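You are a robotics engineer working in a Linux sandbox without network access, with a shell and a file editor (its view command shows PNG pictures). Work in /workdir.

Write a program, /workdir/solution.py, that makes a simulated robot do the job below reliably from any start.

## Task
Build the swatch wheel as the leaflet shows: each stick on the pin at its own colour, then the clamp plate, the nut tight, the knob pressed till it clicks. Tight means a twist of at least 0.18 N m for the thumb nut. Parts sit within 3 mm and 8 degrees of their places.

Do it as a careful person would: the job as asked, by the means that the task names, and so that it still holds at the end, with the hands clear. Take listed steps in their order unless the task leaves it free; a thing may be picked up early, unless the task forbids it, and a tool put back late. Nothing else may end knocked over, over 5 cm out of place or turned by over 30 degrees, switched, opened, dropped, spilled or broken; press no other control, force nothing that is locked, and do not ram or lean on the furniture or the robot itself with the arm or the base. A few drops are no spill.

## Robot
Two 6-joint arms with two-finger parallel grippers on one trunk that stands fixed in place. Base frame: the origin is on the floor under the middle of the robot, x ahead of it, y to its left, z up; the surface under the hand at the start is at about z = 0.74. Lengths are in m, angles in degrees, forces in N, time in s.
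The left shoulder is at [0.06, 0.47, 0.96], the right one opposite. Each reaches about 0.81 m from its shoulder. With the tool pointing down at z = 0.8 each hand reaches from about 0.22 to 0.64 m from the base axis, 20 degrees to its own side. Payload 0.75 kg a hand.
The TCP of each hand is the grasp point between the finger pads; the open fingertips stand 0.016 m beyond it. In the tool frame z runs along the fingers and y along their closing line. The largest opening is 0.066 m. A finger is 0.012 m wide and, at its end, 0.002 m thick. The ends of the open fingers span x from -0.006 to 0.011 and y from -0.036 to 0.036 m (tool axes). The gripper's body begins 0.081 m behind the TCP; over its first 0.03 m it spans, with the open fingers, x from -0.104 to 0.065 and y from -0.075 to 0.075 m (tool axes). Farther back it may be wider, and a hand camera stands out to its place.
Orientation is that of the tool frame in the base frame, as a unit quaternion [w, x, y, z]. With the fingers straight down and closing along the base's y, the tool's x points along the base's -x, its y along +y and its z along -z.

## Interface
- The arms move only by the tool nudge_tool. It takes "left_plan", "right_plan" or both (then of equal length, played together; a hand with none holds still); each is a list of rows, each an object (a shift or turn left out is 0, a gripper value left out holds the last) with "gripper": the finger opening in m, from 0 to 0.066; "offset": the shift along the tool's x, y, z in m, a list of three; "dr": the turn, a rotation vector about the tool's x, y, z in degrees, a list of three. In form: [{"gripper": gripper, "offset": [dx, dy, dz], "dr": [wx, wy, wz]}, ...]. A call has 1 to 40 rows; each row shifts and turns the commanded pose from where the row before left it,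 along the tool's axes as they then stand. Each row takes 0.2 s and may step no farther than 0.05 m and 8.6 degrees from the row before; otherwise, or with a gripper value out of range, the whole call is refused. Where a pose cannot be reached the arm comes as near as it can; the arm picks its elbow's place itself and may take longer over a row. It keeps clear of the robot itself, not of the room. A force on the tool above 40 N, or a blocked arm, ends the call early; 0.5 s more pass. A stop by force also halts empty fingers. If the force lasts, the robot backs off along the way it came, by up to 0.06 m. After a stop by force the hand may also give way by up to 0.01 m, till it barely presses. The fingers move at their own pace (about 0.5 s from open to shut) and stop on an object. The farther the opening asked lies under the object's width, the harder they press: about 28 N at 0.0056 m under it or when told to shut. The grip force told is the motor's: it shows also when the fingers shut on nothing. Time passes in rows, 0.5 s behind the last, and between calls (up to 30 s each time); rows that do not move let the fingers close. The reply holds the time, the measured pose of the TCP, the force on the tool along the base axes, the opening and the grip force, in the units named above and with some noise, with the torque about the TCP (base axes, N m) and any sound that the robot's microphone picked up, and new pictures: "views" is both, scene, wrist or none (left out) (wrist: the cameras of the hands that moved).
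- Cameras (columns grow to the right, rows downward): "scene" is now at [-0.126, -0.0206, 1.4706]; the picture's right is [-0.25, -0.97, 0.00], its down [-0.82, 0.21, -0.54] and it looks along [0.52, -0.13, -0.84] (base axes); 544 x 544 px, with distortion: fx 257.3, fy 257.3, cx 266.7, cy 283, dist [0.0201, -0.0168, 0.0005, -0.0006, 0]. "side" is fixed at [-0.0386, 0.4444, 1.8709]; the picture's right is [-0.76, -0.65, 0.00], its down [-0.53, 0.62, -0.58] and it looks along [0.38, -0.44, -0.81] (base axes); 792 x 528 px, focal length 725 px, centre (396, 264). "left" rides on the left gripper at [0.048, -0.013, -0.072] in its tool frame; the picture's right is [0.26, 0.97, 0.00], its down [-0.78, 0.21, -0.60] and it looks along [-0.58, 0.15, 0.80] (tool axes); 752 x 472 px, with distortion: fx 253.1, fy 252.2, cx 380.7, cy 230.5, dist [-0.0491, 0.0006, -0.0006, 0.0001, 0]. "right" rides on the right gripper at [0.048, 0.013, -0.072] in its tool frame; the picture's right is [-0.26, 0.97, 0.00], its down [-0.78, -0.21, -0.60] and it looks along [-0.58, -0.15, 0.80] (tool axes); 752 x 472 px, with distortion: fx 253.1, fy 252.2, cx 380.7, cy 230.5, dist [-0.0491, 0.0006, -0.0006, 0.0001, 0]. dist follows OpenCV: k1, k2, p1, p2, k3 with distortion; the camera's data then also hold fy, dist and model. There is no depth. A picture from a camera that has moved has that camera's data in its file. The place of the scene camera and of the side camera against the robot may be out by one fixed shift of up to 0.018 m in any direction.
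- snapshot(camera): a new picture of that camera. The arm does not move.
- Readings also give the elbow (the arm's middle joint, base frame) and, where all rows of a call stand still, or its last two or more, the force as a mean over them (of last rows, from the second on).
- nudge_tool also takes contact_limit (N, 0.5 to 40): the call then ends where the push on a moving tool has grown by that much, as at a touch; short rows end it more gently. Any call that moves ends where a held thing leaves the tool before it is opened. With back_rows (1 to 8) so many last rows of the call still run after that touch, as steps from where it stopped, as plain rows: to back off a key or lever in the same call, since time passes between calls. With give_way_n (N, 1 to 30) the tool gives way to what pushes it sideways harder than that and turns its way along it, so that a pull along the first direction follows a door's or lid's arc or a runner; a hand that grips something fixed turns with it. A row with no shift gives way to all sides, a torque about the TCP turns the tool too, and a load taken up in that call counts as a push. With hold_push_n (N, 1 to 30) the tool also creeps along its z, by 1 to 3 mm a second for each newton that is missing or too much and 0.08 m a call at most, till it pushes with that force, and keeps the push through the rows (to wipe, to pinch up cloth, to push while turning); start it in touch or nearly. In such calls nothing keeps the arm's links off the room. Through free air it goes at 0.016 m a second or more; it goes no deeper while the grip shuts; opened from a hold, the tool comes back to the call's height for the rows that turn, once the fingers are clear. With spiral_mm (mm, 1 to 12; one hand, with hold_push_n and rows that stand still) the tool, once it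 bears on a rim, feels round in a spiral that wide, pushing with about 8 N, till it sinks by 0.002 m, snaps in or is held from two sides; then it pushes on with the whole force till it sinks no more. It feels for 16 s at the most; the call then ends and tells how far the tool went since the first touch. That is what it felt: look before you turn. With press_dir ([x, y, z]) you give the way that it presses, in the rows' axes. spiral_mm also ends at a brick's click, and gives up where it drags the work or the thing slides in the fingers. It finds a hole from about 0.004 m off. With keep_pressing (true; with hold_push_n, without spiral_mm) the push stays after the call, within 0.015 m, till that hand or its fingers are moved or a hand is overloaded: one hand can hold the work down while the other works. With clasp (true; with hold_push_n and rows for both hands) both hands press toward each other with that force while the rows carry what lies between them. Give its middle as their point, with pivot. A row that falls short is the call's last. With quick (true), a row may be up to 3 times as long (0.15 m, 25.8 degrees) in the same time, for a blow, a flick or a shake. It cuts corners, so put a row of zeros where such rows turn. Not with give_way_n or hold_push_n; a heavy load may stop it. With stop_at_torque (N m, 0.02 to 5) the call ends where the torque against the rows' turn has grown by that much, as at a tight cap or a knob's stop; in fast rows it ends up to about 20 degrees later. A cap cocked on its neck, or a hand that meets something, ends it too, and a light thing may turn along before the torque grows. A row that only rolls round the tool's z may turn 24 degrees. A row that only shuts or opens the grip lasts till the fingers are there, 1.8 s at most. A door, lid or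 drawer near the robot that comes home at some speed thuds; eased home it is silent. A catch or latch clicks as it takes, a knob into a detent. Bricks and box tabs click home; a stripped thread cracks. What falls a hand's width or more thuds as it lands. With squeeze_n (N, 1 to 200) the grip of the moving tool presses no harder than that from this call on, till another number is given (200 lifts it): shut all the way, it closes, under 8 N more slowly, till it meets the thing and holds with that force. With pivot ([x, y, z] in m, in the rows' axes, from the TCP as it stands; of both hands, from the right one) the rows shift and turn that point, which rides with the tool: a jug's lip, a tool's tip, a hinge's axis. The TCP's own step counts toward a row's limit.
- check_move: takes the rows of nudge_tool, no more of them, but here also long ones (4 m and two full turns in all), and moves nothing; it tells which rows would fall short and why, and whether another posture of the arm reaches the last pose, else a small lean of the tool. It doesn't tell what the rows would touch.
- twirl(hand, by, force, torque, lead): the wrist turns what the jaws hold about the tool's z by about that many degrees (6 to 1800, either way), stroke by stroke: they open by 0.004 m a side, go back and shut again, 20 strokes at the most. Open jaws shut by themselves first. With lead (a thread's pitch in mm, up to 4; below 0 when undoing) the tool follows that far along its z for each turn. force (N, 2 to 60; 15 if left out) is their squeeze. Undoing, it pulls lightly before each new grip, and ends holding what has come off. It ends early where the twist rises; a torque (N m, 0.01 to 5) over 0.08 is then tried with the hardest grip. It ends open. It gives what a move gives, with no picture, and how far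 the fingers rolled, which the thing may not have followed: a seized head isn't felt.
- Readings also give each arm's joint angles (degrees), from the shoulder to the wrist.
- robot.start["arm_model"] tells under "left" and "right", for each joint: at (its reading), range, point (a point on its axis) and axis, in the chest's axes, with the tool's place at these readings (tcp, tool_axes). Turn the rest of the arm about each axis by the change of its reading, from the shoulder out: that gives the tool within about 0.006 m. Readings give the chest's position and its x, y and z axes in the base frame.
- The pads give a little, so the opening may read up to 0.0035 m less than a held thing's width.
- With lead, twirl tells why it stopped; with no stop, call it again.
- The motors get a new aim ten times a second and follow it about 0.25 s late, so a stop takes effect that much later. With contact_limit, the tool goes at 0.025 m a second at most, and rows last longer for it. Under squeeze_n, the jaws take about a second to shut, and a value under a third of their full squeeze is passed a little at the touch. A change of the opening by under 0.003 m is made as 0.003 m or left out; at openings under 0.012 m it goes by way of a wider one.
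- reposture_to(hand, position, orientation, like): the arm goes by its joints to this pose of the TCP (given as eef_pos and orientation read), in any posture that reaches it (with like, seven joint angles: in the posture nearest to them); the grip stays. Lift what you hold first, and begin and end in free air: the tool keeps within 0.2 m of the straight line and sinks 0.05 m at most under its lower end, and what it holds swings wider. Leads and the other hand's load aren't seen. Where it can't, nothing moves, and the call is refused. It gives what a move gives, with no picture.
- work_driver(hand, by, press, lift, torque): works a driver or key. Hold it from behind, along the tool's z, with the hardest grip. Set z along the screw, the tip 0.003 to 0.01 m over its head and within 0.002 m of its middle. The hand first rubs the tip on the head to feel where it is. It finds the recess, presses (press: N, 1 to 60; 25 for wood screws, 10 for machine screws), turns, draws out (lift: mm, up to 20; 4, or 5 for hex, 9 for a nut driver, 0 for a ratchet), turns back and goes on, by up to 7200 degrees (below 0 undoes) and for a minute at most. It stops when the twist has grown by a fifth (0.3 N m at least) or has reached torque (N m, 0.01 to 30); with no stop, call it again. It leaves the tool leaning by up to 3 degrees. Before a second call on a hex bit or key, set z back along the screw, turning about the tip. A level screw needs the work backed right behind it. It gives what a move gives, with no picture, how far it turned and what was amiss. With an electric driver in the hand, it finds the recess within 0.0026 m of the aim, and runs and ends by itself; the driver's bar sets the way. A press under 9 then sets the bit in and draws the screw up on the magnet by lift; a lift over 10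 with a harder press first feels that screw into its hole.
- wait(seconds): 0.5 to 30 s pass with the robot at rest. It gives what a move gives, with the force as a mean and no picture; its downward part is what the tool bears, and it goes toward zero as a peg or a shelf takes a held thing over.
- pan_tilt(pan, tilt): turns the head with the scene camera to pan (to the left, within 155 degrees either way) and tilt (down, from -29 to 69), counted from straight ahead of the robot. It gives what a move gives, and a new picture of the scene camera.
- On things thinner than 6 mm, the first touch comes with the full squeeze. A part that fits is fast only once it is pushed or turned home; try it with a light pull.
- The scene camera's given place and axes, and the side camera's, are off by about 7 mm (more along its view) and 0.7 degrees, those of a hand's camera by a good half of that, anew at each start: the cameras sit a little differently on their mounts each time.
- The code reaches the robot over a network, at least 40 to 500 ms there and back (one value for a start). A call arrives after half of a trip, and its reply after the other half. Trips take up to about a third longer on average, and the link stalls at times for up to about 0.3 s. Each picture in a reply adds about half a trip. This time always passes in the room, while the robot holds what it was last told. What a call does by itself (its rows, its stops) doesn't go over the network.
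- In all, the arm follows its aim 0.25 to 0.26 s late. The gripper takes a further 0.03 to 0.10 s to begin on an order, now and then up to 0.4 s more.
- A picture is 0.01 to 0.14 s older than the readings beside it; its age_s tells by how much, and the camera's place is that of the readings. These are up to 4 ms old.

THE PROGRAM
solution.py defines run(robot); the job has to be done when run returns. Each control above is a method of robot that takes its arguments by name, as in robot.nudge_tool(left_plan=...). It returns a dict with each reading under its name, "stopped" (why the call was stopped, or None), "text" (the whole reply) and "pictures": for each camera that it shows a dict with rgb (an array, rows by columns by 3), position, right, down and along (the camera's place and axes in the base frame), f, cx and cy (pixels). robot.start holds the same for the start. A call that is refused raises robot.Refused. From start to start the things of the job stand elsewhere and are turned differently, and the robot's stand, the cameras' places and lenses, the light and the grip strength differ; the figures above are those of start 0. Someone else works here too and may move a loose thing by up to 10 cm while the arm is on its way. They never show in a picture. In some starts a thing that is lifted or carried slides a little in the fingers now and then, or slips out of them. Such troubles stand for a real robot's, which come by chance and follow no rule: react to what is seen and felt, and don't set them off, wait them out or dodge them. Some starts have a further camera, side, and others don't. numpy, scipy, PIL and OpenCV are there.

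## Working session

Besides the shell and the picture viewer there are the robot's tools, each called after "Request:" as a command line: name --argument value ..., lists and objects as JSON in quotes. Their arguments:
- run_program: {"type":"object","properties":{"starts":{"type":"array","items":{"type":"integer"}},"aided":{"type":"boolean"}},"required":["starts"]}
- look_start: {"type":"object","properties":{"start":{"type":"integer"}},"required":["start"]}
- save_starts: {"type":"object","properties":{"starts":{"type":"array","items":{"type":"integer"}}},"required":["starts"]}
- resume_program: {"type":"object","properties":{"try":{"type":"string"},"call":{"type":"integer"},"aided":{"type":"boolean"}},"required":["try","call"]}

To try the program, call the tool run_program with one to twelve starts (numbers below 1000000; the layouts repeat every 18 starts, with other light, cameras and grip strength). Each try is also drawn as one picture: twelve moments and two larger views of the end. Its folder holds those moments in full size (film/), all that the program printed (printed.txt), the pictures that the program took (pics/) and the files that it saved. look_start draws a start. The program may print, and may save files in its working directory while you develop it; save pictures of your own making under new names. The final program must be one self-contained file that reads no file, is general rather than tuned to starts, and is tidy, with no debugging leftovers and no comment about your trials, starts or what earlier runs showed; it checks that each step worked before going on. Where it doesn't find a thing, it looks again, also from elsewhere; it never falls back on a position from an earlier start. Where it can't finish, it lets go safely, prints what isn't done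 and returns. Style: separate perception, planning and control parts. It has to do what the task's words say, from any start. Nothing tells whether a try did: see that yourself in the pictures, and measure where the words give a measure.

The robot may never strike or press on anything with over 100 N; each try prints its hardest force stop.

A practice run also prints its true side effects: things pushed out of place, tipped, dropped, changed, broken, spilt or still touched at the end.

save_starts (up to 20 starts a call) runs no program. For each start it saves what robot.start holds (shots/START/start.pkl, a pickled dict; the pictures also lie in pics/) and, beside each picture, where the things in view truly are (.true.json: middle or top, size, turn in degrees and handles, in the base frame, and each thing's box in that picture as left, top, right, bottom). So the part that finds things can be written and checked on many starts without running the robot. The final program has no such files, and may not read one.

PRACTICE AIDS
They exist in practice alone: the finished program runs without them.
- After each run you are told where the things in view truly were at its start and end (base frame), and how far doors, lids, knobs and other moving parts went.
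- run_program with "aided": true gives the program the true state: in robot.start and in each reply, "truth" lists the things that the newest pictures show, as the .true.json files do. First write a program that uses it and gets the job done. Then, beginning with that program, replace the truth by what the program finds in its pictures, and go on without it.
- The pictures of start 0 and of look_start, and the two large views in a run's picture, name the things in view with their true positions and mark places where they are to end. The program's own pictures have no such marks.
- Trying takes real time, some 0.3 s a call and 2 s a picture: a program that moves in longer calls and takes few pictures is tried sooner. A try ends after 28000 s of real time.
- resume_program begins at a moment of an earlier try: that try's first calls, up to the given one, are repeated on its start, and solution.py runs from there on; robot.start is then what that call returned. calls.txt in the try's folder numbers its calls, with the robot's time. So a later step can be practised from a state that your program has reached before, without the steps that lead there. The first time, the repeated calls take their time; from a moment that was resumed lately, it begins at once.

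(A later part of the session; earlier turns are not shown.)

```bash
cd /workdir; cat src/a_geometry.py src/b_parts.py src/c1_view.py
```

```text
import copy
from contextlib import suppress
from itertools import product
from typing import NamedTuple

import cv2
import numpy as np
from scipy.spatial.transform import Rotation

MM = 0.001
UP = np.array([0.0, 0.0, 1.0])


# ======================================================================================
# Geometry: poses are 4 x 4 matrices, lengths in metres, angles in degrees
# ======================================================================================

def pose(rotation=np.eye(3), position=(0, 0, 0)):
    t = np.eye(4)
    t[:3, :3], t[:3, 3] = rotation, position
    return t


def shift(x=0.0, y=0.0, z=0.0):
    return pose(position=(x, y, z))


def rot(vector):
    return Rotation.from_rotvec(vector, degrees=True).as_matrix()


def turn(x=0.0, y=0.0, z=0.0):
    return pose(rot([x, y, z]))


def rotvec(rotation):
    return Rotation.from_matrix(rotation[:3, :3]).as_rotvec(degrees=True)


def inverse(t):
    return pose(t[:3, :3].T, -t[:3, :3].T @ t[:3, 3])


def apply(t, points):
    return np.asarray(points, float) @ t[:3, :3].T + t[:3, 3]


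def norm(v):
    return np.linalg.norm(v, axis=-1)


def unit(v):
    return v / np.maximum(norm(v), 1e-12)[..., None]


def wrap(angle):
    return (angle + 180.0) % 360.0 - 180.0


def heading(v):
    return float(np.degrees(np.arctan2(v[1], v[0])))


def polar(radius, angle, z=0.0):
    radius, angle, z = np.broadcast_arrays(radius, np.radians(angle), z)
    return np.stack([radius * np.cos(angle), radius * np.sin(angle), z], -1).astype(float)


def flat(position, yaw=0.0):
    """The pose of a level thing."""
    return pose(rot([0, 0, yaw]), position)


def righting(normal):
    """The smallest rotation that brings a direction upright."""
    axis = np.cross(normal, UP)
    return rot(unit(axis) * np.degrees(np.arctan2(norm(axis), normal[2])))


def tilt_of(t):
    return float(np.degrees(np.arccos(np.clip(t[2, 2], -1, 1))))


def difference(a, b):
    """Shift and rotation vector, in the base axes, that lead from pose b to pose a."""
    return a[:3, 3] - b[:3, 3], rotvec(a[:3, :3] @ b[:3, :3].T)


def displaced(t, move, rotation=(0, 0, 0)):
    return pose(rot(rotation) @ t[:3, :3], t[:3, 3] + move)


def raised(t, height):
    return displaced(t, UP * height)


def quaternion_pose(position, q):
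    return pose(Rotation.from_quat([q[1], q[2], q[3], q[0]]).as_matrix(), position)




# ======================================================================================
# The parts and the hand, each in its own frame
# ======================================================================================

TABLE = 0.74
BOARD = TABLE + 6 * MM
RAILS = TABLE + 16 * MM

# The wheel's origin is the middle of the hub's top; x points at the red sector, and the
# other colours follow clockwise. The leaflet puts the sticks on in this order, five a step.
COLOURS = {
    "red": (190, 20, 30), "orange": (235, 110, 25), "yellow": (235, 205, 40), "green": (40, 150, 60),
    "teal": (20, 150, 145), "blue": (25, 65, 185), "purple": (95, 30, 135), "pink": (235, 105, 165),
    "brown": (95, 50, 35), "black": (30, 30, 30),
}
HUB_HEIGHT = TABLE + 43 * MM
HUB_RADIUS, RIM_INNER, RIM_OUTER = 38.8 * MM, 70.1 * MM, 81.5 * MM
SECTOR_FLOOR, SECTOR_INNER, SECTOR_OUTER, SECTOR_HALF = -8.1 * MM, 41.4 * MM, 68 * MM, 15.0
PIN_CIRCLE, PIN_HEIGHT = 32 * MM, 7.5 * MM
POST_RADIUS, POST_HEIGHT = 3 * MM, 46 * MM

# A stick's origin is the middle of its hole on the underside; x points at the nail.
STICK_WIDTH, STICK_THICKNESS, STICK_HOLE = 11.3 * MM, 3 * MM, 2.75 * MM
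STICK_END, NAIL_START, NAIL_TIP, NAIL_WIDTH = -8.5 * MM, 49.9 * MM, 82.5 * MM, 18 * MM

# The round parts have their origins in the middle of their undersides.
PLATE_RADIUS, PLATE_THICKNESS, BOSS_RADIUS, PLATE_HEIGHT = 40 * MM, 7.5 * MM, 11 * MM, 19.5 * MM
NUT_RADIUS, NUT_HEIGHT, BORE = 14 * MM, 12 * MM, 3 * MM
KNOB_RADIUS, KNOB_GIRDLE, KNOB_HEIGHT = 12 * MM, 16 * MM, 24 * MM
KNOB_RINGS = np.array([(7.9, 0), (7.9, 9.6), (12, 12.8), (12, 18.3), (6.1, 24)]) * MM     # radius and height

# The heights of their undersides over the hub; the nut's thread takes at NUT_START.
PLATE_SEAT = 4 * MM
NUT_START, NUT_SEAT = 30 * MM, PLATE_SEAT + PLATE_HEIGHT
KNOB_SEAT = 38 * MM
TIGHT = 0.18            # N m

# A finger, from the inner face of the one on the tool's +y side: the tip's corners on the camera's
# side and on the far side, and the directions of the two edges that rise from them.
TIP_NEAR, TIP_FAR = np.array([8.8, 0, 16]) * MM, np.array([-0.9, 0, 16]) * MM
TIP_THICKNESS = np.array([0, 2.39, 0]) * MM
EDGE_NEAR, EDGE_FAR = np.array([5.81, 13.49, -30]) * MM, np.array([-11.1, 3.12, -30]) * MM
WIDE_OPEN = 0.066
GRIP = shift(4 * MM, 0, 9 * MM)     # about where the pads bear on a part


def seat(colour):
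    """Where the stick of a colour belongs on the wheel."""
    return turn(z=-36.0 * list(COLOURS).index(colour)) @ shift(PIN_CIRCLE)


# ======================================================================================
# Perception: pictures, and the fitting of known outlines to them
# ======================================================================================

def camera_pose(picture):
    axes = np.array([picture["right"], picture["down"], picture["along"]]).T
    return pose(Rotation.from_matrix(axes).as_matrix(), picture["position"])


def hue_and_light(rgb):
    """A colour space in which shade counts for little."""
    root = np.sqrt(np.maximum(rgb, 0) / 255 + 0.02, dtype=np.float32)
    light = root.mean(-1, keepdims=True)
    return np.concatenate([2 * (root - light), 0.5 * light], -1)


class View:
    """A picture, the place it was taken from, and the outlines of what is known to block the sight."""

    def __init__(self, picture, place, gain=1.0):
        self.rgb = (picture["rgb"] * gain).astype(np.float32)
        self.white, self.hues = self.rgb.min(2), hue_and_light(self.rgb)
        self.place, self.eye = place, place[:3, 3]
        self.focal = np.array([picture["f"], picture.get("fy", picture["f"])])
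        self.centre = np.array([picture["cx"], picture["cy"]])
        self.distortion = picture.get("dist", (0, 0, 0, 0, 0))
        self.screens = []

    def _slopes(self, points):
        local = (points - self.eye) @ self.place[:3, :3]
        return np.clip(local[..., :2] / np.maximum(local[..., 2:], 1e-3), -30, 30)

    def _pixels(self, slopes):
        x, y = slopes[..., 0], slopes[..., 1]
        k1, k2, p1, p2, k3 = self.distortion
        r = np.minimum(x * x + y * y, 6.0)
        scale = 1 + r * (k1 + r * (k2 + r * k3))
        bent = [x * scale + 2 * p1 * x * y + p2 * (r + 2 * x * x), y * scale + 2 * p2 * x * y + p1 * (r + 2 * y * y)]
        return np.stack(bent, -1) * self.focal + self.centre

    def project(self, points):
        return self._pixels(self._slopes(points))

    def placed(self, place):
        view = copy.copy(self)
        view.place, view.eye = place, place[:3, 3]
        return view

    def behind(self, *solids):
        """The same view, less what these convex solids (sets of points) hide."""
        view = copy.copy(self)
        view.screens = list(self.screens)
        for solid in solids:
            corners = cv2.convexHull(self._slopes(solid).astype(np.float32))[:, 0].astype(float)
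            normals = unit(np.roll(corners, -1, 0) - corners) @ [[0, -1], [1, 0]]
            view.screens.append((normals, (normals * corners).sum(1)))
        return view

    def sees(self, points, margin=2.0):
        slopes = self._slopes(points)
        pixels = self._pixels(slopes)
        seen = ((pixels > margin) & (pixels < np.array(self.white.shape[::-1]) - 1 - margin)).all(-1)
        for normals, offsets in self.screens:
            seen &= (slopes @ normals.T - offsets).max(-1) > margin / self.focal[0]
        return seen

    @staticmethod
    def sample(image, pixels):
        grid = pixels.reshape(-1, pixels.shape[-2], 2).astype(np.float32)
        values = cv2.remap(image, grid[..., 0], grid[..., 1], cv2.INTER_LINEAR, borderMode=cv2.BORDER_REPLICATE)
        return values.reshape(pixels.shape[:-1] + image.shape[2:])

    def colours(self, points):
        return self.sample(self.rgb, self.project(points))

    def plan(self, centre, span, step):
        """The level plane through a point as seen from above: its points, their colours, and which are seen."""
        offsets = np.arange(-span, span + step / 2, step)
        points = centre + np.stack(np.broadcast_arrays(offsets[:, None], offsets, 0.0), -1)
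        return points, self.colours(points), self.sees(points)

    def lay_out(self, t, edges):
        """The pixels of the edges of a thing at a pose, and the directions along and across them."""
        points, tangents, rises = edges
        pixels = self.project(apply(t, points))
        along, rise = (self.project(apply(t, points + 1e-4 * way)) - pixels for way in (tangents, rises))
        across = unit(along) @ [[0, 1], [-1, 0]]
        return pixels, unit(along), across * np.where((across * rise).sum(1) < 0, -1, 1)[:, None]

    def find_edges(self, channel, t, edges, reach):
        """Looks across each edge for the channel's steepest rise, or steepest change if it has several layers."""
        pixels, along, across = self.lay_out(t, edges)
        steps = np.arange(-reach - 1, reach + 1.01, 0.25)
        lines = pixels[:, None] + steps[:, None] * across[:, None]
        profiles = np.mean([self.sample(channel, lines + k * along[:, None]) for k in (-1, 0, 1)], 0)
        slopes, steps = profiles[:, 8:] - profiles[:, :-8], steps[4:-4]
        slopes = cv2.blur(norm(slopes) if slopes.ndim == 3 else slopes, (3, 1))
        peaks = (slopes[:, 1:-1] >= slopes[:, :-2]) & (slopes[:, 1:-1] > slopes[:, 2:])
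        best = 1 + (slopes[:, 1:-1] * peaks * np.exp(-0.5 * (steps[1:-1] / reach) ** 2)).argmax(1)
        rows = np.arange(len(pixels))
        before, top, after = (slopes[rows, best + k] for k in (-1, 0, 1))
        offsets = steps[best] + 0.25 * np.clip(0.5 * (before - after) / (before - 2 * top + after - 1e-9), -1, 1)
        return pixels + offsets[:, None] * across, across, peaks[rows, best - 1] * top


def level_edges(points, rises):
    """Edges that run level: their points, their directions, and the directions in which the channel rises."""
    rises = np.broadcast_to(rises, points.shape)
    return np.stack([points, np.cross(rises, UP), rises])


def straight_edge(start, end, rise, count):
    points = np.linspace(start, end, count)
    return np.stack(np.broadcast_arrays(points, unit(points[-1] - points[0]), np.array(rise, float)))


def round_edge(radius, z, outward, angles=np.arange(0, 360, 10)):
    return level_edges(polar(radius, angles, z), polar(outward, angles))


def joined(edges):
    return np.concatenate(edges, axis=1)


def silhouette(solids, eye, spacing):
    """The outer edges of convex solids that overlap, seen from a point; the channel rises inward."""
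    frame, cones, edges = righting(eye), [], []
    for solid in solids:
        local = (solid - eye) @ frame.T
        corners = solid[cv2.convexHull((local[:, :2] / -local[:, 2:]).astype(np.float32), returnPoints=False)[:, 0]]
        following = np.roll(corners, -1, 0)
        inward = np.cross(following - eye, corners - eye)
        counts = (norm(inward) / norm(eye) / spacing).astype(int)
        cones.append(unit(inward))
        edges += [straight_edge(a, b, rise, count + 2)[:, 1:-1]
                  for a, b, rise, count in zip(corners, following, cones[-1], counts)]
    edges = joined(edges)
    covers = sum(((edges[0] - eye) @ cone.T).min(1) > -0.4 * MM for cone in cones)
    return edges[:, covers == 1]


class Fit(NamedTuple):
    pose: np.ndarray
    support: float          # the share of the visible outline that was found
    count: int              # how many points of it were found
    merit: float            # strong edges on the outline count for it, and their lack against it


def merit_of(strength, contrast):
    return np.minimum(strength / (8 * contrast), 1) - 0.4


def fit_outline(view, channel, contrast, outline, guess, doubt, reaches=(8, 5, 3, 2, 2), prior=None):
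    """Moves a thing till its outline lies on the picture's edges.

    outline gives the edges seen from a point in the thing's frame; doubt is how far the
    thing may be from the prior pose, as shifts and turns about its own axes.
    """
    prior, t = guess if prior is None else prior, guess
    nudges = [pose(rot(np.degrees(d[3:])), d[:3]) for d in 1e-5 * np.eye(6)]
    scale = np.r_[doubt[:3], np.radians(doubt[3:])]
    for reach in reaches:
        edges = outline(apply(inverse(t), view.eye))
        edges = edges[:, view.sees(apply(t, edges[0]), reach + 1)]
        if edges.shape[1] < 6:
            return Fit(t, 0.0, 0, 0.0)
        pixels, across, strength = view.find_edges(channel, t, edges, reach)
        trust = (strength > contrast) * np.minimum(strength / (4 * contrast), 1)

        def misses(at):
            return ((view.project(apply(at, edges[0])) - pixels) * across).sum(1)

        for _ in range(4):
            miss = misses(t)
            jacobian = np.stack([(misses(t @ nudge) - miss) / 1e-5 for nudge in nudges], 1) * scale
            weights = trust / (1 + (4 * miss / reach) ** 2) ** 1.5 / (0.35 * reach) ** 2
            away = inverse(prior) @ t
            away = np.r_[away[:3, 3], np.radians(rotvec(away))] / scale
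            normal = jacobian.T @ (jacobian * weights[:, None]) + np.eye(6)
            step = -np.linalg.solve(normal, jacobian.T @ (weights * miss) + away) * scale
            t = t @ pose(rot(np.degrees(step[3:])), step[:3])
    close = (trust > 0) & (np.abs(misses(t)) < 0.9)
    merit = merit_of(strength, contrast / np.exp(-misses(t) ** 2 / 2).clip(1e-6)).sum()
    return Fit(t, float(close.mean()), int(close.sum()), float(merit))


def peaks_of(score, count, radius):
    """Row and column of the highest separate peaks."""
    size = 2 * radius + 1
    rows, columns = np.nonzero((score == cv2.dilate(score, np.ones((size, size)))) & (score > 0))
    order = np.argsort(-score[rows, columns])[:count]
    return list(zip(rows[order], columns[order]))


# ---- The hand's own fingers ----------------------------------------------------------

def finger_solids(gap):
    """The fingers and their bulky roots as convex solids in the tool frame."""
    near = TIP_NEAR + TIP_THICKNESS
    blade = np.array([TIP_NEAR, near, TIP_FAR, near + 2 * EDGE_NEAR, TIP_FAR + 2.4 * EDGE_FAR,
                      TIP_NEAR + 2.1 * EDGE_NEAR * [1, 0.23, 1]])
    root = np.array([(x, y, z) for x in (-60, 19) for y in (16, 70) for z in (-30, -58)]) * MM
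    return [(solid + [0, gap / 2, 0]) * [1, side, 1] for side in (-1, 1) for solid in (blade, root)]


def finger_outline(gap):
    near, edges = TIP_NEAR + TIP_THICKNESS, []
    for start, end, outward, count in ((TIP_NEAR, TIP_FAR, (0, -0.3, 1), 6),
                                       (TIP_FAR, TIP_FAR + EDGE_FAR, (-1, -0.3, 0.5), 12),
                                       (near, near + EDGE_NEAR, (1, 0.3, 0.5), 12)):
        edge = straight_edge(start + 0.1 * (end - start), start + 0.85 * (end - start), outward, count)
        edge[0, :, 1] += gap / 2
        edges += [edge, edge * [1, -1, 1]]
    return joined(edges)


def true_mount(picture, mount, gap):
    """Where the camera really sits in the tool frame, from the look of the fingers; None if they are unclear."""
    view = View(picture, mount)
    light, edges = view.rgb.max(2), finger_outline(gap)
    grid = np.arange(-12, 12.1, 1.5) * MM
    shifts = np.stack(np.meshgrid(grid, grid, grid), -1).reshape(-1, 1, 3)
    inside, outside = (view.sample(np.log(light + 30), view.project(edges[0] + side * MM * edges[2] + shifts))
                       for side in (-1, 1))
    guess = shift(*shifts[np.minimum(outside - inside, 0.6).mean(1).argmax(), 0])
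    fit = fit_outline(view, light, 12, lambda eye: edges, guess, [0.01] * 3 + [0.7] * 3, (5, 4, 3, 2, 2))
    return inverse(fit.pose) @ mount if fit.support > 0.75 else None


def white_balance(picture, place):
    """Gains that make the bare table a standard grey."""
    view = View(picture, place)
    _, colours, seen = view.plan(np.array([0.36, place[1, 3] / 2, TABLE]), 0.12, 0.004)
    colours = colours[seen]
    light = colours.mean(1)
    return np.array([128, 132, 134]) / np.median(colours[light > 0.6 * np.percentile(light, 80)], 0)
```

```bash
cd /workdir; cat src/c2_wheel.py src/c3_stick.py src/c4_round.py
```

```text
# ---- The wheel -----------------------------------------------------------------------

def wheel_outline(eye):
    """The borders of the coloured sectors, and the hub and rim where they cut across them."""
    floor, tops = [], []
    for middle in np.arange(0, 360, 36):
        arc = middle + np.linspace(-12.5, 12.5, 8)
        for side in (-1, 1):
            angle = middle + side * SECTOR_HALF
            floor.append(level_edges(polar(np.linspace(44, 66, 10) * MM, angle, SECTOR_FLOOR),
                                     polar(side, angle + 90)))
        floor += [round_edge(SECTOR_INNER, SECTOR_FLOOR, -1, arc), round_edge(SECTOR_OUTER, SECTOR_FLOOR, 1, arc)]
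        tops += [round_edge(HUB_RADIUS, 0, -1, arc), round_edge(RIM_INNER, 0, 1, arc)]
    floor, tops = joined(floor), joined(tops)

    def sighted(points, z):
        return (points + (eye - points) * ((z - points[:, 2]) / (eye[2] - points[:, 2]))[:, None])[:, :2]

    over, under = norm(sighted(floor[0], 0)), sighted(tops[0], SECTOR_FLOOR)
    off_middle = np.abs((np.degrees(np.arctan2(under[:, 1], under[:, 0])) + 18) % 36 - 18)
    on_colour = (norm(under) > SECTOR_INNER + MM) & (norm(under) < SECTOR_OUTER - MM) & (off_middle < SECTOR_HALF - 1.5)
    return joined([floor[:, (over > HUB_RADIUS + MM) & (over < RIM_INNER - MM)], tops[:, on_colour]])


def wheel_guesses(view, near, span, yaws, count=3):
    """The likeliest poses of the wheel about a place, from its ring of colours."""
    step = 3 * MM
    cells = int(SECTOR_OUTER / step)
    points, colours, seen = view.plan(near + UP * SECTOR_FLOOR, span + cells * step, step)
    picture = hue_and_light(colours)
    picture = (picture - np.float32([0, 0, 0, 0.3])) * seen[..., None]
    palette = hue_and_light(np.array(list(COLOURS.values())))
    palette -= palette.mean(0)
    x, y = np.mgrid[-cells:cells + 1, -cells:cells + 1] * step
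    ring = (np.abs(np.hypot(x, y) - 54 * MM) < 12 * MM)[..., None]
    scores = []
    for yaw in yaws:
        sector = np.round((yaw - np.degrees(np.arctan2(y, x))) / 36).astype(int) % 10
        scores.append(cv2.matchTemplate(picture, palette[sector] * ring, cv2.TM_CCORR))
    scores = np.array(scores)
    return [flat(points[row + cells, column + cells] - UP * SECTOR_FLOOR, yaws[scores[:, row, column].argmax()])
            for row, column in peaks_of(scores.max(0), count, 3)]


def stick_solid(t):
    """A stick's shaft and nail as convex solids."""
    def box(x0, x1, width, height):
        return apply(t, [(x, y, z) for x in (x0, x1) for y in (-width / 2, width / 2) for z in (0, height)])
    return [box(STICK_END, NAIL_START, STICK_WIDTH, STICK_THICKNESS), box(NAIL_START, NAIL_TIP, NAIL_WIDTH, 6 * MM)]


def drum_solid(t, radius, bottom, top):
    return apply(t, np.vstack([polar(radius, np.arange(0, 360, 20), z) for z in (bottom, top)]))


def wheel_load(t, fitted):
    """What hides parts of the wheel, given the names of the things on it."""
    solids = [stick_solid(t @ seat(name))[0] for name in fitted if name in COLOURS]
    if Plate.name in fitted:
        solids += Plate.solids(t @ shift(z=PLATE_SEAT)) + [drum_solid(t, NUT_RADIUS, PLATE_HEIGHT, POST_HEIGHT)]
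    return solids


def fit_wheel(view, guess, fitted, tilt):
    """The rim's wall can pass for the sectors' border, so a poor fit is also tried nearer and farther."""
    def refined(t, reaches=(3, 2, 2)):
        return fit_outline(view.behind(*wheel_load(t, fitted)), view.white, 12, wheel_outline, t,
                           [0.01, 0.01, 0.015, tilt, tilt, 8], reaches, guess)

    fit = refined(refined(guess, (8, 6, 4)).pose)
    if 0.4 < fit.support < 0.87:
        ray = apply(fit.pose, UP * SECTOR_FLOOR) - view.eye
        other = max((refined(displaced(fit.pose, ray * lift / ray[2])) for lift in (-6 * MM, 6 * MM)),
                    key=lambda fit: fit.support)
        return other if other.support > fit.support + 0.02 else fit
    return fit


def rough_wheel(view, guess, fitted):
    """A better guess for a wheel that is close to the camera, where a small error is many pixels."""
    scale = view.focal[0] / norm(guess[:3, 3] - view.eye)
    reaches = [max(int(scale * reach * MM), 6) for reach in (14, 11, 8, 5)]
    return fit_outline(view.behind(*wheel_load(guess, fitted)), view.white, 25, wheel_outline, guess,
                       [0.015, 0.015, 0.015, 2, 2, 3], reaches).pose


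def find_wheel(view, expected, fitted, tilt, known):
    """The wheel at or about a pose, or None; tilt is how far from level it may seem to be.

    Glare and shade may hide much of its outline, so less of it will do where it is known to stand.
    """
    def by_colours(span, swing):
        yaws = heading(expected[:3, 0]) + np.arange(-swing, swing + 1, 4)
        for lift in (0, -8 * MM, 8 * MM):
            yield wheel_guesses(view, np.r_[expected[:2, 3], HUB_HEIGHT + lift], span, yaws)

    def guess_groups():
        if known:
            yield [expected]
            yield from by_colours(0.02, 12)
            yield [rough_wheel(view, expected, fitted)]
        yield from by_colours(0.13, 180)

    best, most = None, 0.55
    for index, guesses in enumerate(guess_groups()):
        for guess in guesses:
            fit = fit_wheel(view, guess, fitted, tilt)
            merit = fit.support - 15 * max(abs(fit.pose[2, 3] - HUB_HEIGHT) - 5 * MM, 0)
            merit += 0.15 * (known and norm((fit.pose - expected)[:3, 3]) < 3 * MM)
            if merit > most and tilt_of(fit.pose) < 12 and fit.count >= 40 and sectors_match(view, fit.pose, fitted):
                best, most = fit, merit + 0.02
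            if most > 0.85:
                return best
        if index and most > 0.74:
            break
    return best


def sectors_match(view, t, fitted):
    """Whether the colours lie as the pose has them; the outline alone also fits a sector further on."""
    clear, palette = view.behind(*wheel_load(t, fitted)), hue_and_light(np.array(list(COLOURS.values())))
    patch = polar(np.linspace(50, 64, 5)[:, None] * MM, np.linspace(-12, 12, 9), SECTOR_FLOOR).reshape(-1, 3)
    misses = np.zeros(10)
    for index in range(10):
        points = apply(t @ turn(z=-36 * index), patch)
        seen = clear.sees(points)
        if seen.sum() >= 5:
            misses += np.roll(norm(palette - np.median(hue_and_light(view.colours(points))[seen], 0)), -index)
    return misses.argmin() == 0


# ---- The sticks ----------------------------------------------------------------------

def shaft_outline(eye, count=24):
    """The white shaft's sides and end, the nail's root, and the hole's rim where its wall does not show."""
    top, half, across = STICK_THICKNESS, STICK_WIDTH / 2, np.linspace(-4, 4, 8)
    end = top / 2 if eye[0] < STICK_END else top
    root = np.stack(np.broadcast_arrays(NAIL_START + 0.05 * across ** 2 * MM, across * MM, top), 1)
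    edges = [straight_edge((STICK_END, -4 * MM, end), (STICK_END, 4 * MM, end), (1, 0, 0), 8),
             level_edges(root, polar(-1, -6 * across)),
             round_edge(STICK_HOLE, top, 1, heading(eye) + np.linspace(-95, 95, 12))]
    for side in (-1, 1):
        z = top / 2 if side * eye[1] > half else top
        edges.append(straight_edge((STICK_END + MM, side * half, z), (NAIL_START - 2 * MM, side * half, z),
                                   (0, -side, 0), count))
    return joined(edges)


def stick_outline(eye):
    """The shaft and the almond of the nail."""
    x, y = np.array([(58, 66, 72, 75, 77.5, 79.2, 80.4, 81.3), (8.7, 8.3, 6.8, 5.5, 4.1, 3.0, 1.8, 0.6)]) * MM
    almond = np.stack(np.broadcast_arrays(np.r_[x, x[::-1]], np.r_[y, -y[::-1]], STICK_THICKNESS), 1)
    return joined([shaft_outline(eye, 10), level_edges(almond, unit(np.cross(np.gradient(almond, axis=0), UP)))])


def nail_colour(view, t):
    """The name of the nail's colour, judged against the white of the shaft; None if it is hidden."""
    def median(x0, x1):
        points = apply(t, [(x, y, 4 * MM) for x in np.linspace(x0, x1, 8) for y in (-2.5 * MM, 0, 2.5 * MM)])
        seen = view.sees(points)
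        return np.median(view.colours(points)[seen], 0) if seen.sum() >= 6 else None

    nail, shaft = median(NAIL_START + 5 * MM, NAIL_TIP - 9 * MM), median(20 * MM, NAIL_START - 4 * MM)
    if nail is None or shaft is None:
        return None
    misses = norm(hue_and_light(np.array(list(COLOURS.values()))) - hue_and_light(nail / shaft * 215))
    return list(COLOURS)[misses.argmin()] if misses.min() < 0.3 else None


def stick_guesses(view, colour, near, span, count=6):
    """The likeliest poses about a place: a patch of the colour with a white strip leading away from it."""
    points, colours, seen = view.plan(near + UP * STICK_THICKNESS, span + 0.07, 1.5 * MM)
    likeness = np.exp(-(norm(hue_and_light(colours) - hue_and_light(np.array(COLOURS[colour]))) / 0.3) ** 2) * seen
    nail_middle, yaws, guesses = 65 * MM, np.arange(0, 360, 3), []
    strip = polar(np.linspace(20, 66, 12) * MM, yaws[:, None] + 180)
    for row, column in peaks_of(cv2.GaussianBlur(likeness, (0, 0), 3.0), 30, 4):
        for slide in polar(np.array([0, 3, 3, 3, 3]) * MM, np.array([0, 0, 90, 180, 270])):
            middle = points[row, column] + slide
            lines = [middle + strip + polar(aside * MM, yaws[:, None] + 90) for aside in (-9, -3, 3, 9)]
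            left, left_in, right_in, right = (view.sample(view.white, view.project(line)) for line in lines)
            ridge = np.minimum(left_in, right_in) / (np.maximum(left, right) + 20)
            score = (np.clip(ridge - 0.9, 0, 0.4) * view.sees(lines[1])).mean(1)
            yaw = yaws[score.argmax()]
            place = middle - polar(nail_middle, yaw) - UP * STICK_THICKNESS
            if norm(place - near) < span + 0.01:
                guesses.append((score.max() * likeness[row, column] ** 0.3, flat(place, yaw)))
    return [guess for score, guess in sorted(guesses, key=lambda pair: -pair[0])[:count] if score > 0.03]


class Stick:
    width, opening, contrast = STICK_WIDTH, 0.026, 0.02
    solids, outline = staticmethod(stick_solid), staticmethod(stick_outline)

    def __init__(self, colour):
        self.name = colour

    def __str__(self):
        return f"{self.name} stick"

    def find(self, view, near, span):
        """The stick with its hole within span of a place, or None."""
        best = None
        for guess in stick_guesses(view, self.name, near, span):
            fit = fit_outline(view, view.white, 12, shaft_outline, guess, [0.008, 0.005, 0.008, 1.5, 1.5, 6],
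                              (8, 6, 4, 3, 2))
            whole = view.sees(apply(fit.pose, [(0, 0, 0), (NAIL_START + 0.01, 0, 0)])).all()
            good = whole and fit.count >= 25 and fit.support > (best.support if best else 0.7)
            if good and nail_colour(view, fit.pose) == self.name:
                best = fit
                if best.support > 0.85:
                    break
        return best

    @staticmethod
    def channel(view):
        return view.hues * np.float32([1, 1, 1, 3])

    def refit(self, view, guess, doubt=(0.004, 0.001, 0.0012, 1, 1.5, 1.5)):
        """The stick near a pose that is fairly well known, against whatever background."""
        return fit_outline(view, self.channel(view), self.contrast, self.outline, guess, doubt, (6, 4, 3, 2, 2))


SURE = 5.0      # a lead in merit that settles which of two poses is the true one


def stick_at_seat(view, wheel, stick):
    """A stick's pose if it perches on its pin's tip, and the lead that lying down on the pin has; or None."""
    def best_fit(t, play):
        doubt = (play, play, MM / 2, 1, 0.5, 3)
        return max((stick.refit(view, t @ turn(z=yaw), doubt) for yaw in (0, -3.5, 3.5)), key=lambda fit: fit.merit)

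    place, rim = wheel @ seat(stick.name), shift(RIM_OUTER - PIN_CIRCLE)
    perch = place @ rim @ turn(y=np.degrees(np.arcsin(PIN_HEIGHT / rim[0, 3]))) @ inverse(rim)
    level, perched = best_fit(place, MM), best_fit(perch, 2 * MM)
    lead, fit = level.merit - perched.merit, max(level, perched, key=lambda fit: fit.merit)
    if fit.count < 28 or fit.merit < 12 or nail_colour(view, fit.pose) != stick.name:
        return None
    move, rotation = difference(level.pose, place)
    return perched.pose, lead if norm(move[:2]) < 3 * MM and norm(rotation) < 6.5 else min(lead, 0.0)


# ---- The plate, the nut and the knob -------------------------------------------------

def ring_mean(image, inner, outer):
    """The mean over a ring about each cell; the radii are counted in cells."""
    radius = np.hypot(*np.mgrid[-int(outer):int(outer) + 1, -int(outer):int(outer) + 1])
    kernel = ((radius >= inner) & (radius <= outer)).astype(np.float32)
    return cv2.filter2D(image, -1, kernel / kernel.sum(), borderType=cv2.BORDER_REPLICATE)


def bore_score(colours, radius):
    """How much each cell of a millimetre plan looks like a dark hole in an even disc, and that disc's colour."""
    light = np.log(colours.max(2) + 10)
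    face = ring_mean(light, 5.5, radius - 2)
    spread = np.sqrt(np.maximum(ring_mean(light ** 2, 5.5, radius - 2) - face ** 2, 0))
    return np.minimum(face - ring_mean(light, 0, 2), 1.0) - 3 * spread, ring_mean(colours, 5.5, radius - 2)


def warmth(colours):
    return (colours[..., 0] - colours[..., 2]) / (colours[..., 0] + colours[..., 2] + 20)


def is_magenta(colours):
    red, green, blue = np.moveaxis(colours, -1, 0)
    return (red > 1.9 * green + 10) & (blue > 1.25 * green) & (red > 1.25 * blue)


class RoundPart:
    """What the three have in common. Each is sought in the level plane at its height sighted, and
    tried at each of its yaws. Of its outline the share likeness has to show where it lies loose, and
    the share support on the post; there it may lean by about play. The fingertips may go down to its
    height grip_floor."""

    opening, likeness, play = 0.05, 0.6, 1

    def __str__(self):
        return self.name

    @staticmethod
    def channel(view):
        return view.hues

    def find(self, view, near, span):
        """The part, standing upright within span of a place, or None."""
        points, colours, seen = view.plan(near + UP * self.sighted, span + 0.025, MM)
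        score = self.score(colours) * seen * (norm((points - near)[..., :2]) < span)
        best = None
        for row, column in peaks_of((score * (score > 0.15)).astype(np.float32), 4, 8):
            ray = points[row, column] - view.eye
            for lift in (0, -5 * MM, 5 * MM, -10 * MM):
                guess = flat(points[row, column] + ray * lift / ray[2] - UP * self.sighted)
                fit = self.refit(view, guess, (0.005, 0.005, 0.005, 1.5, 1.5, 10))
                level = abs(fit.pose[2, 3] - near[2]) < 0.02
                if level and fit.count >= 20 and fit.support > (best.support if best else self.likeness):
                    best = fit
                if best and best.support > 0.85:
                    return best
        return best

    def refit(self, view, guess, doubt=(0.002, 0.002, 0.002, 2, 2, 10)):
        channel = self.channel(view)
        fits = [fit_outline(view, channel, self.contrast, self.outline, guess @ turn(z=yaw), doubt, (6, 4, 3, 2, 2))
                for yaw in self.yaws]
        return max(fits, key=lambda fit: fit.merit)


class Plate(RoundPart):
    name, height, sighted, yaws = "clamp plate", PLATE_HEIGHT, PLATE_HEIGHT, (0,)
    contrast, support, width, grip_floor = 0.025, 0.45, 2 * BOSS_RADIUS, PLATE_THICKNESS

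    @staticmethod
    def solids(t):
        return [drum_solid(t, PLATE_RADIUS, PLATE_THICKNESS / 2, PLATE_THICKNESS),
                drum_solid(t, BOSS_RADIUS, 0, PLATE_HEIGHT)]

    @staticmethod
    def channel(view):
        yellowness = np.log((view.rgb[..., 1] + 15) / (view.rgb[..., 2] + 15))
        return np.dstack([view.hues, 0.2 * yellowness])

    @staticmethod
    def score(colours):
        score, face = bore_score(colours, BOSS_RADIUS / MM)
        return score * np.clip(warmth(face) / 0.25, 0, 1)

    @staticmethod
    def outline(eye):
        return joined([round_edge(PLATE_RADIUS, PLATE_THICKNESS, 1, np.arange(0, 360, 6)),
                       round_edge(BOSS_RADIUS, PLATE_HEIGHT, 1, np.arange(0, 360, 15)),
                       round_edge(BORE, PLATE_HEIGHT, 1, np.arange(0, 360, 15))])


class Nut(RoundPart):
    name, height, sighted, yaws = "thumb nut", NUT_HEIGHT, NUT_HEIGHT, (0, 10, 20)
    contrast, support, width, grip_floor = 0.015, 0.62, 2 * NUT_RADIUS, 0.0

    @staticmethod
    def solids(t):
        return [drum_solid(t, NUT_RADIUS + MM, 0, NUT_HEIGHT)]

    @staticmethod
    def score(colours):
        score, face = bore_score(colours, NUT_RADIUS / MM)
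        return score * np.clip((0.35 - warmth(face)) / 0.1, 0, 1)

    @staticmethod
    def outline(eye):
        flats = [level_edges(polar(NUT_RADIUS, angle) + polar(np.array([-2.2, 0, 2.2]) * MM, angle + 90, NUT_HEIGHT),
                             polar(1, angle)) for angle in range(0, 360, 30)]
        return joined(flats + [round_edge(BORE, NUT_HEIGHT, 1, np.arange(0, 360, 20))])


class Knob(RoundPart):
    name, height, sighted, yaws = "gem knob", KNOB_HEIGHT, KNOB_GIRDLE, (0, 15, 30)
    contrast, support, width, grip_floor = 0.02, 0.55, 2 * KNOB_RADIUS, 6 * MM
    likeness, play = 0.72, 7

    @staticmethod
    def solids(t):
        return [drum_solid(t, KNOB_RADIUS + MM, 0, KNOB_HEIGHT)]

    @staticmethod
    def channel(view):
        return view.hues * np.float32([1, 1, 1, 4])

    @staticmethod
    def score(colours):
        magenta = is_magenta(colours).astype(np.float32)
        return ring_mean(magenta, 0, 10) - 2 * ring_mean(magenta, 16, 20)

    @staticmethod
    def outline(eye):
        """The silhouette of the eight-sided stem and gem, and the edges between the facets of its crown."""
        rings = polar(KNOB_RINGS[:, :1], np.arange(0, 360, 45), KNOB_RINGS[:, 1:])
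        edges = [silhouette([np.vstack(rings[:2]), np.vstack(rings[1:])], eye, 1.5 * MM)]
        girdle, top = rings[-2:]
        normals = unit(np.cross(np.roll(girdle, -1, 0) - girdle, top - girdle))
        shown = (normals * unit(eye - girdle)).sum(1) > 0.25
        for k in np.nonzero(shown)[0]:
            edges.append(straight_edge(top[k], top[(k + 1) % 8], normals[k] * [1, 1, 0], 4)[:, 1:-1])
            if shown[k - 1]:
                edges.append(straight_edge(top[k], girdle[k], normals[k] - normals[k - 1], 6)[:, 1:-1])
        return joined(edges)

    def refit(self, view, guess, *doubt):
        """Edges alone are also found on the nut and the wheel, so the colour has to be right."""
        fit = super().refit(view, guess, *doubt)
        face = apply(fit.pose, polar(np.array([[3], [6], [9]]) * MM, np.arange(0, 360, 30), KNOB_GIRDLE))
        return fit if is_magenta(view.colours(face)).mean() > 0.4 else Fit(fit.pose, 0.0, 0, -np.inf)


def height_on_post(view, wheel, part, heights):
    """How far over the hub a round part is seen to sit on the post, about one of some heights; or None."""
    doubt = (MM / 2, MM / 2, 0.004, part.play, part.play, 10)
    fit = max((part.refit(view, wheel @ shift(z=height), doubt) for height in heights), key=lambda fit: fit.merit)
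    place = inverse(wheel) @ fit.pose
    on_post = norm(place[:2, 3]) < 2 * MM and tilt_of(place) < 4 + 2 * part.play
    return place[2, 3] if on_post and fit.count >= 20 and fit.support > part.support else None


# ---- A part in the hand ---------------------------------------------------------------

def slip_cost(slide, sink, pitch):
    """The merit that it takes to believe in a slip."""
    return 1.5 * np.sqrt((slide / (3 * MM)) ** 2 + (sink / (2 * MM)) ** 2 + (pitch / 6) ** 2)


def slip_guesses(view, part, tool, hold):
    """Of all ways to slide and tip between the pads, those that lay a part's outline on the strongest edges."""
    edges = part.outline(apply(inverse(tool @ hold), view.eye))
    across = view.lay_out(tool @ hold, edges)[2]
    channel = cv2.GaussianBlur(part.channel(view), (0, 0), 0.7)
    moves = np.array([(slide, 0, sink) for slide in np.arange(-7, 7.1, 0.5) for sink in range(-4, 8)]) * MM
    guesses = []
    for pitch in np.arange(-24, 24.1, 1.5):
        tipped = GRIP @ turn(y=pitch) @ inverse(GRIP) @ hold
        points = apply(tool, apply(tipped, edges[0]) + moves[:, None])
        pixels = view.project(points)
        strength = norm(view.sample(channel, pixels + across) - view.sample(channel, pixels - across))
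        merits = (merit_of(strength, part.contrast) * view.sees(points)).sum(1)
        merits -= slip_cost(moves[:, 0], moves[:, 2], pitch)
        guesses.append((merits.max(), tool @ shift(*moves[merits.argmax()]) @ tipped))
    return [guess for _, guess in sorted(guesses, key=lambda pair: -pair[0])[:3]]


def tipped_fit(view, stick, tool, hold):
    """A held stick after a touch, which tips it about the pads but hardly shifts it."""
    pivot = np.array([(inverse(hold) @ GRIP)[0, 3], 0, STICK_THICKNESS / 2])

    def outline(eye):
        return stick.outline(eye + pivot) - [[pivot], [0 * pivot], [0 * pivot]]

    doubt, channel = (0.7 * MM, 0.5 * MM, 0.25 * MM, 1, 3, 1), stick.channel(view)
    fits = {pitch: fit_outline(view, channel, stick.contrast, outline, tool @ hold @ shift(*pivot) @ turn(y=pitch),
                               doubt, (6, 4, 3, 2, 2)) for pitch in (0, 4, 8, 12, -4)}
    best = fits[max(fits, key=lambda pitch: fits[pitch].merit - abs(pitch) / 4)]
    return best._replace(pose=best.pose @ shift(*-pivot))


def held_pose(view, part, tool, hold, touched=False):
    """A part's pose in the tool frame, sought about its last one; or None. A round part keeps its yaw."""
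    def unturned(t):
        return t if isinstance(part, Stick) else t @ turn(z=-heading((inverse(tool @ hold) @ t)[:3, 0]))

    def worth(fit):
        slip = inverse(tool @ GRIP) @ unturned(fit.pose) @ inverse(hold) @ GRIP
        return fit.merit - slip_cost(slip[0, 3], slip[2, 3], rotvec(slip)[1])

    first = part.refit(view, tool @ hold)
    others = [part.refit(view, guess) for guess in slip_guesses(view, part, tool, inverse(tool) @ first.pose)]
    best = max([first] + others, key=worth)
    if touched and (tipped := tipped_fit(view, part, tool, hold)).merit > best.merit - 2 * SURE:
        best = tipped
    return inverse(tool) @ unturned(best.pose) if best.count >= 14 and best.support > 0.55 else None
```

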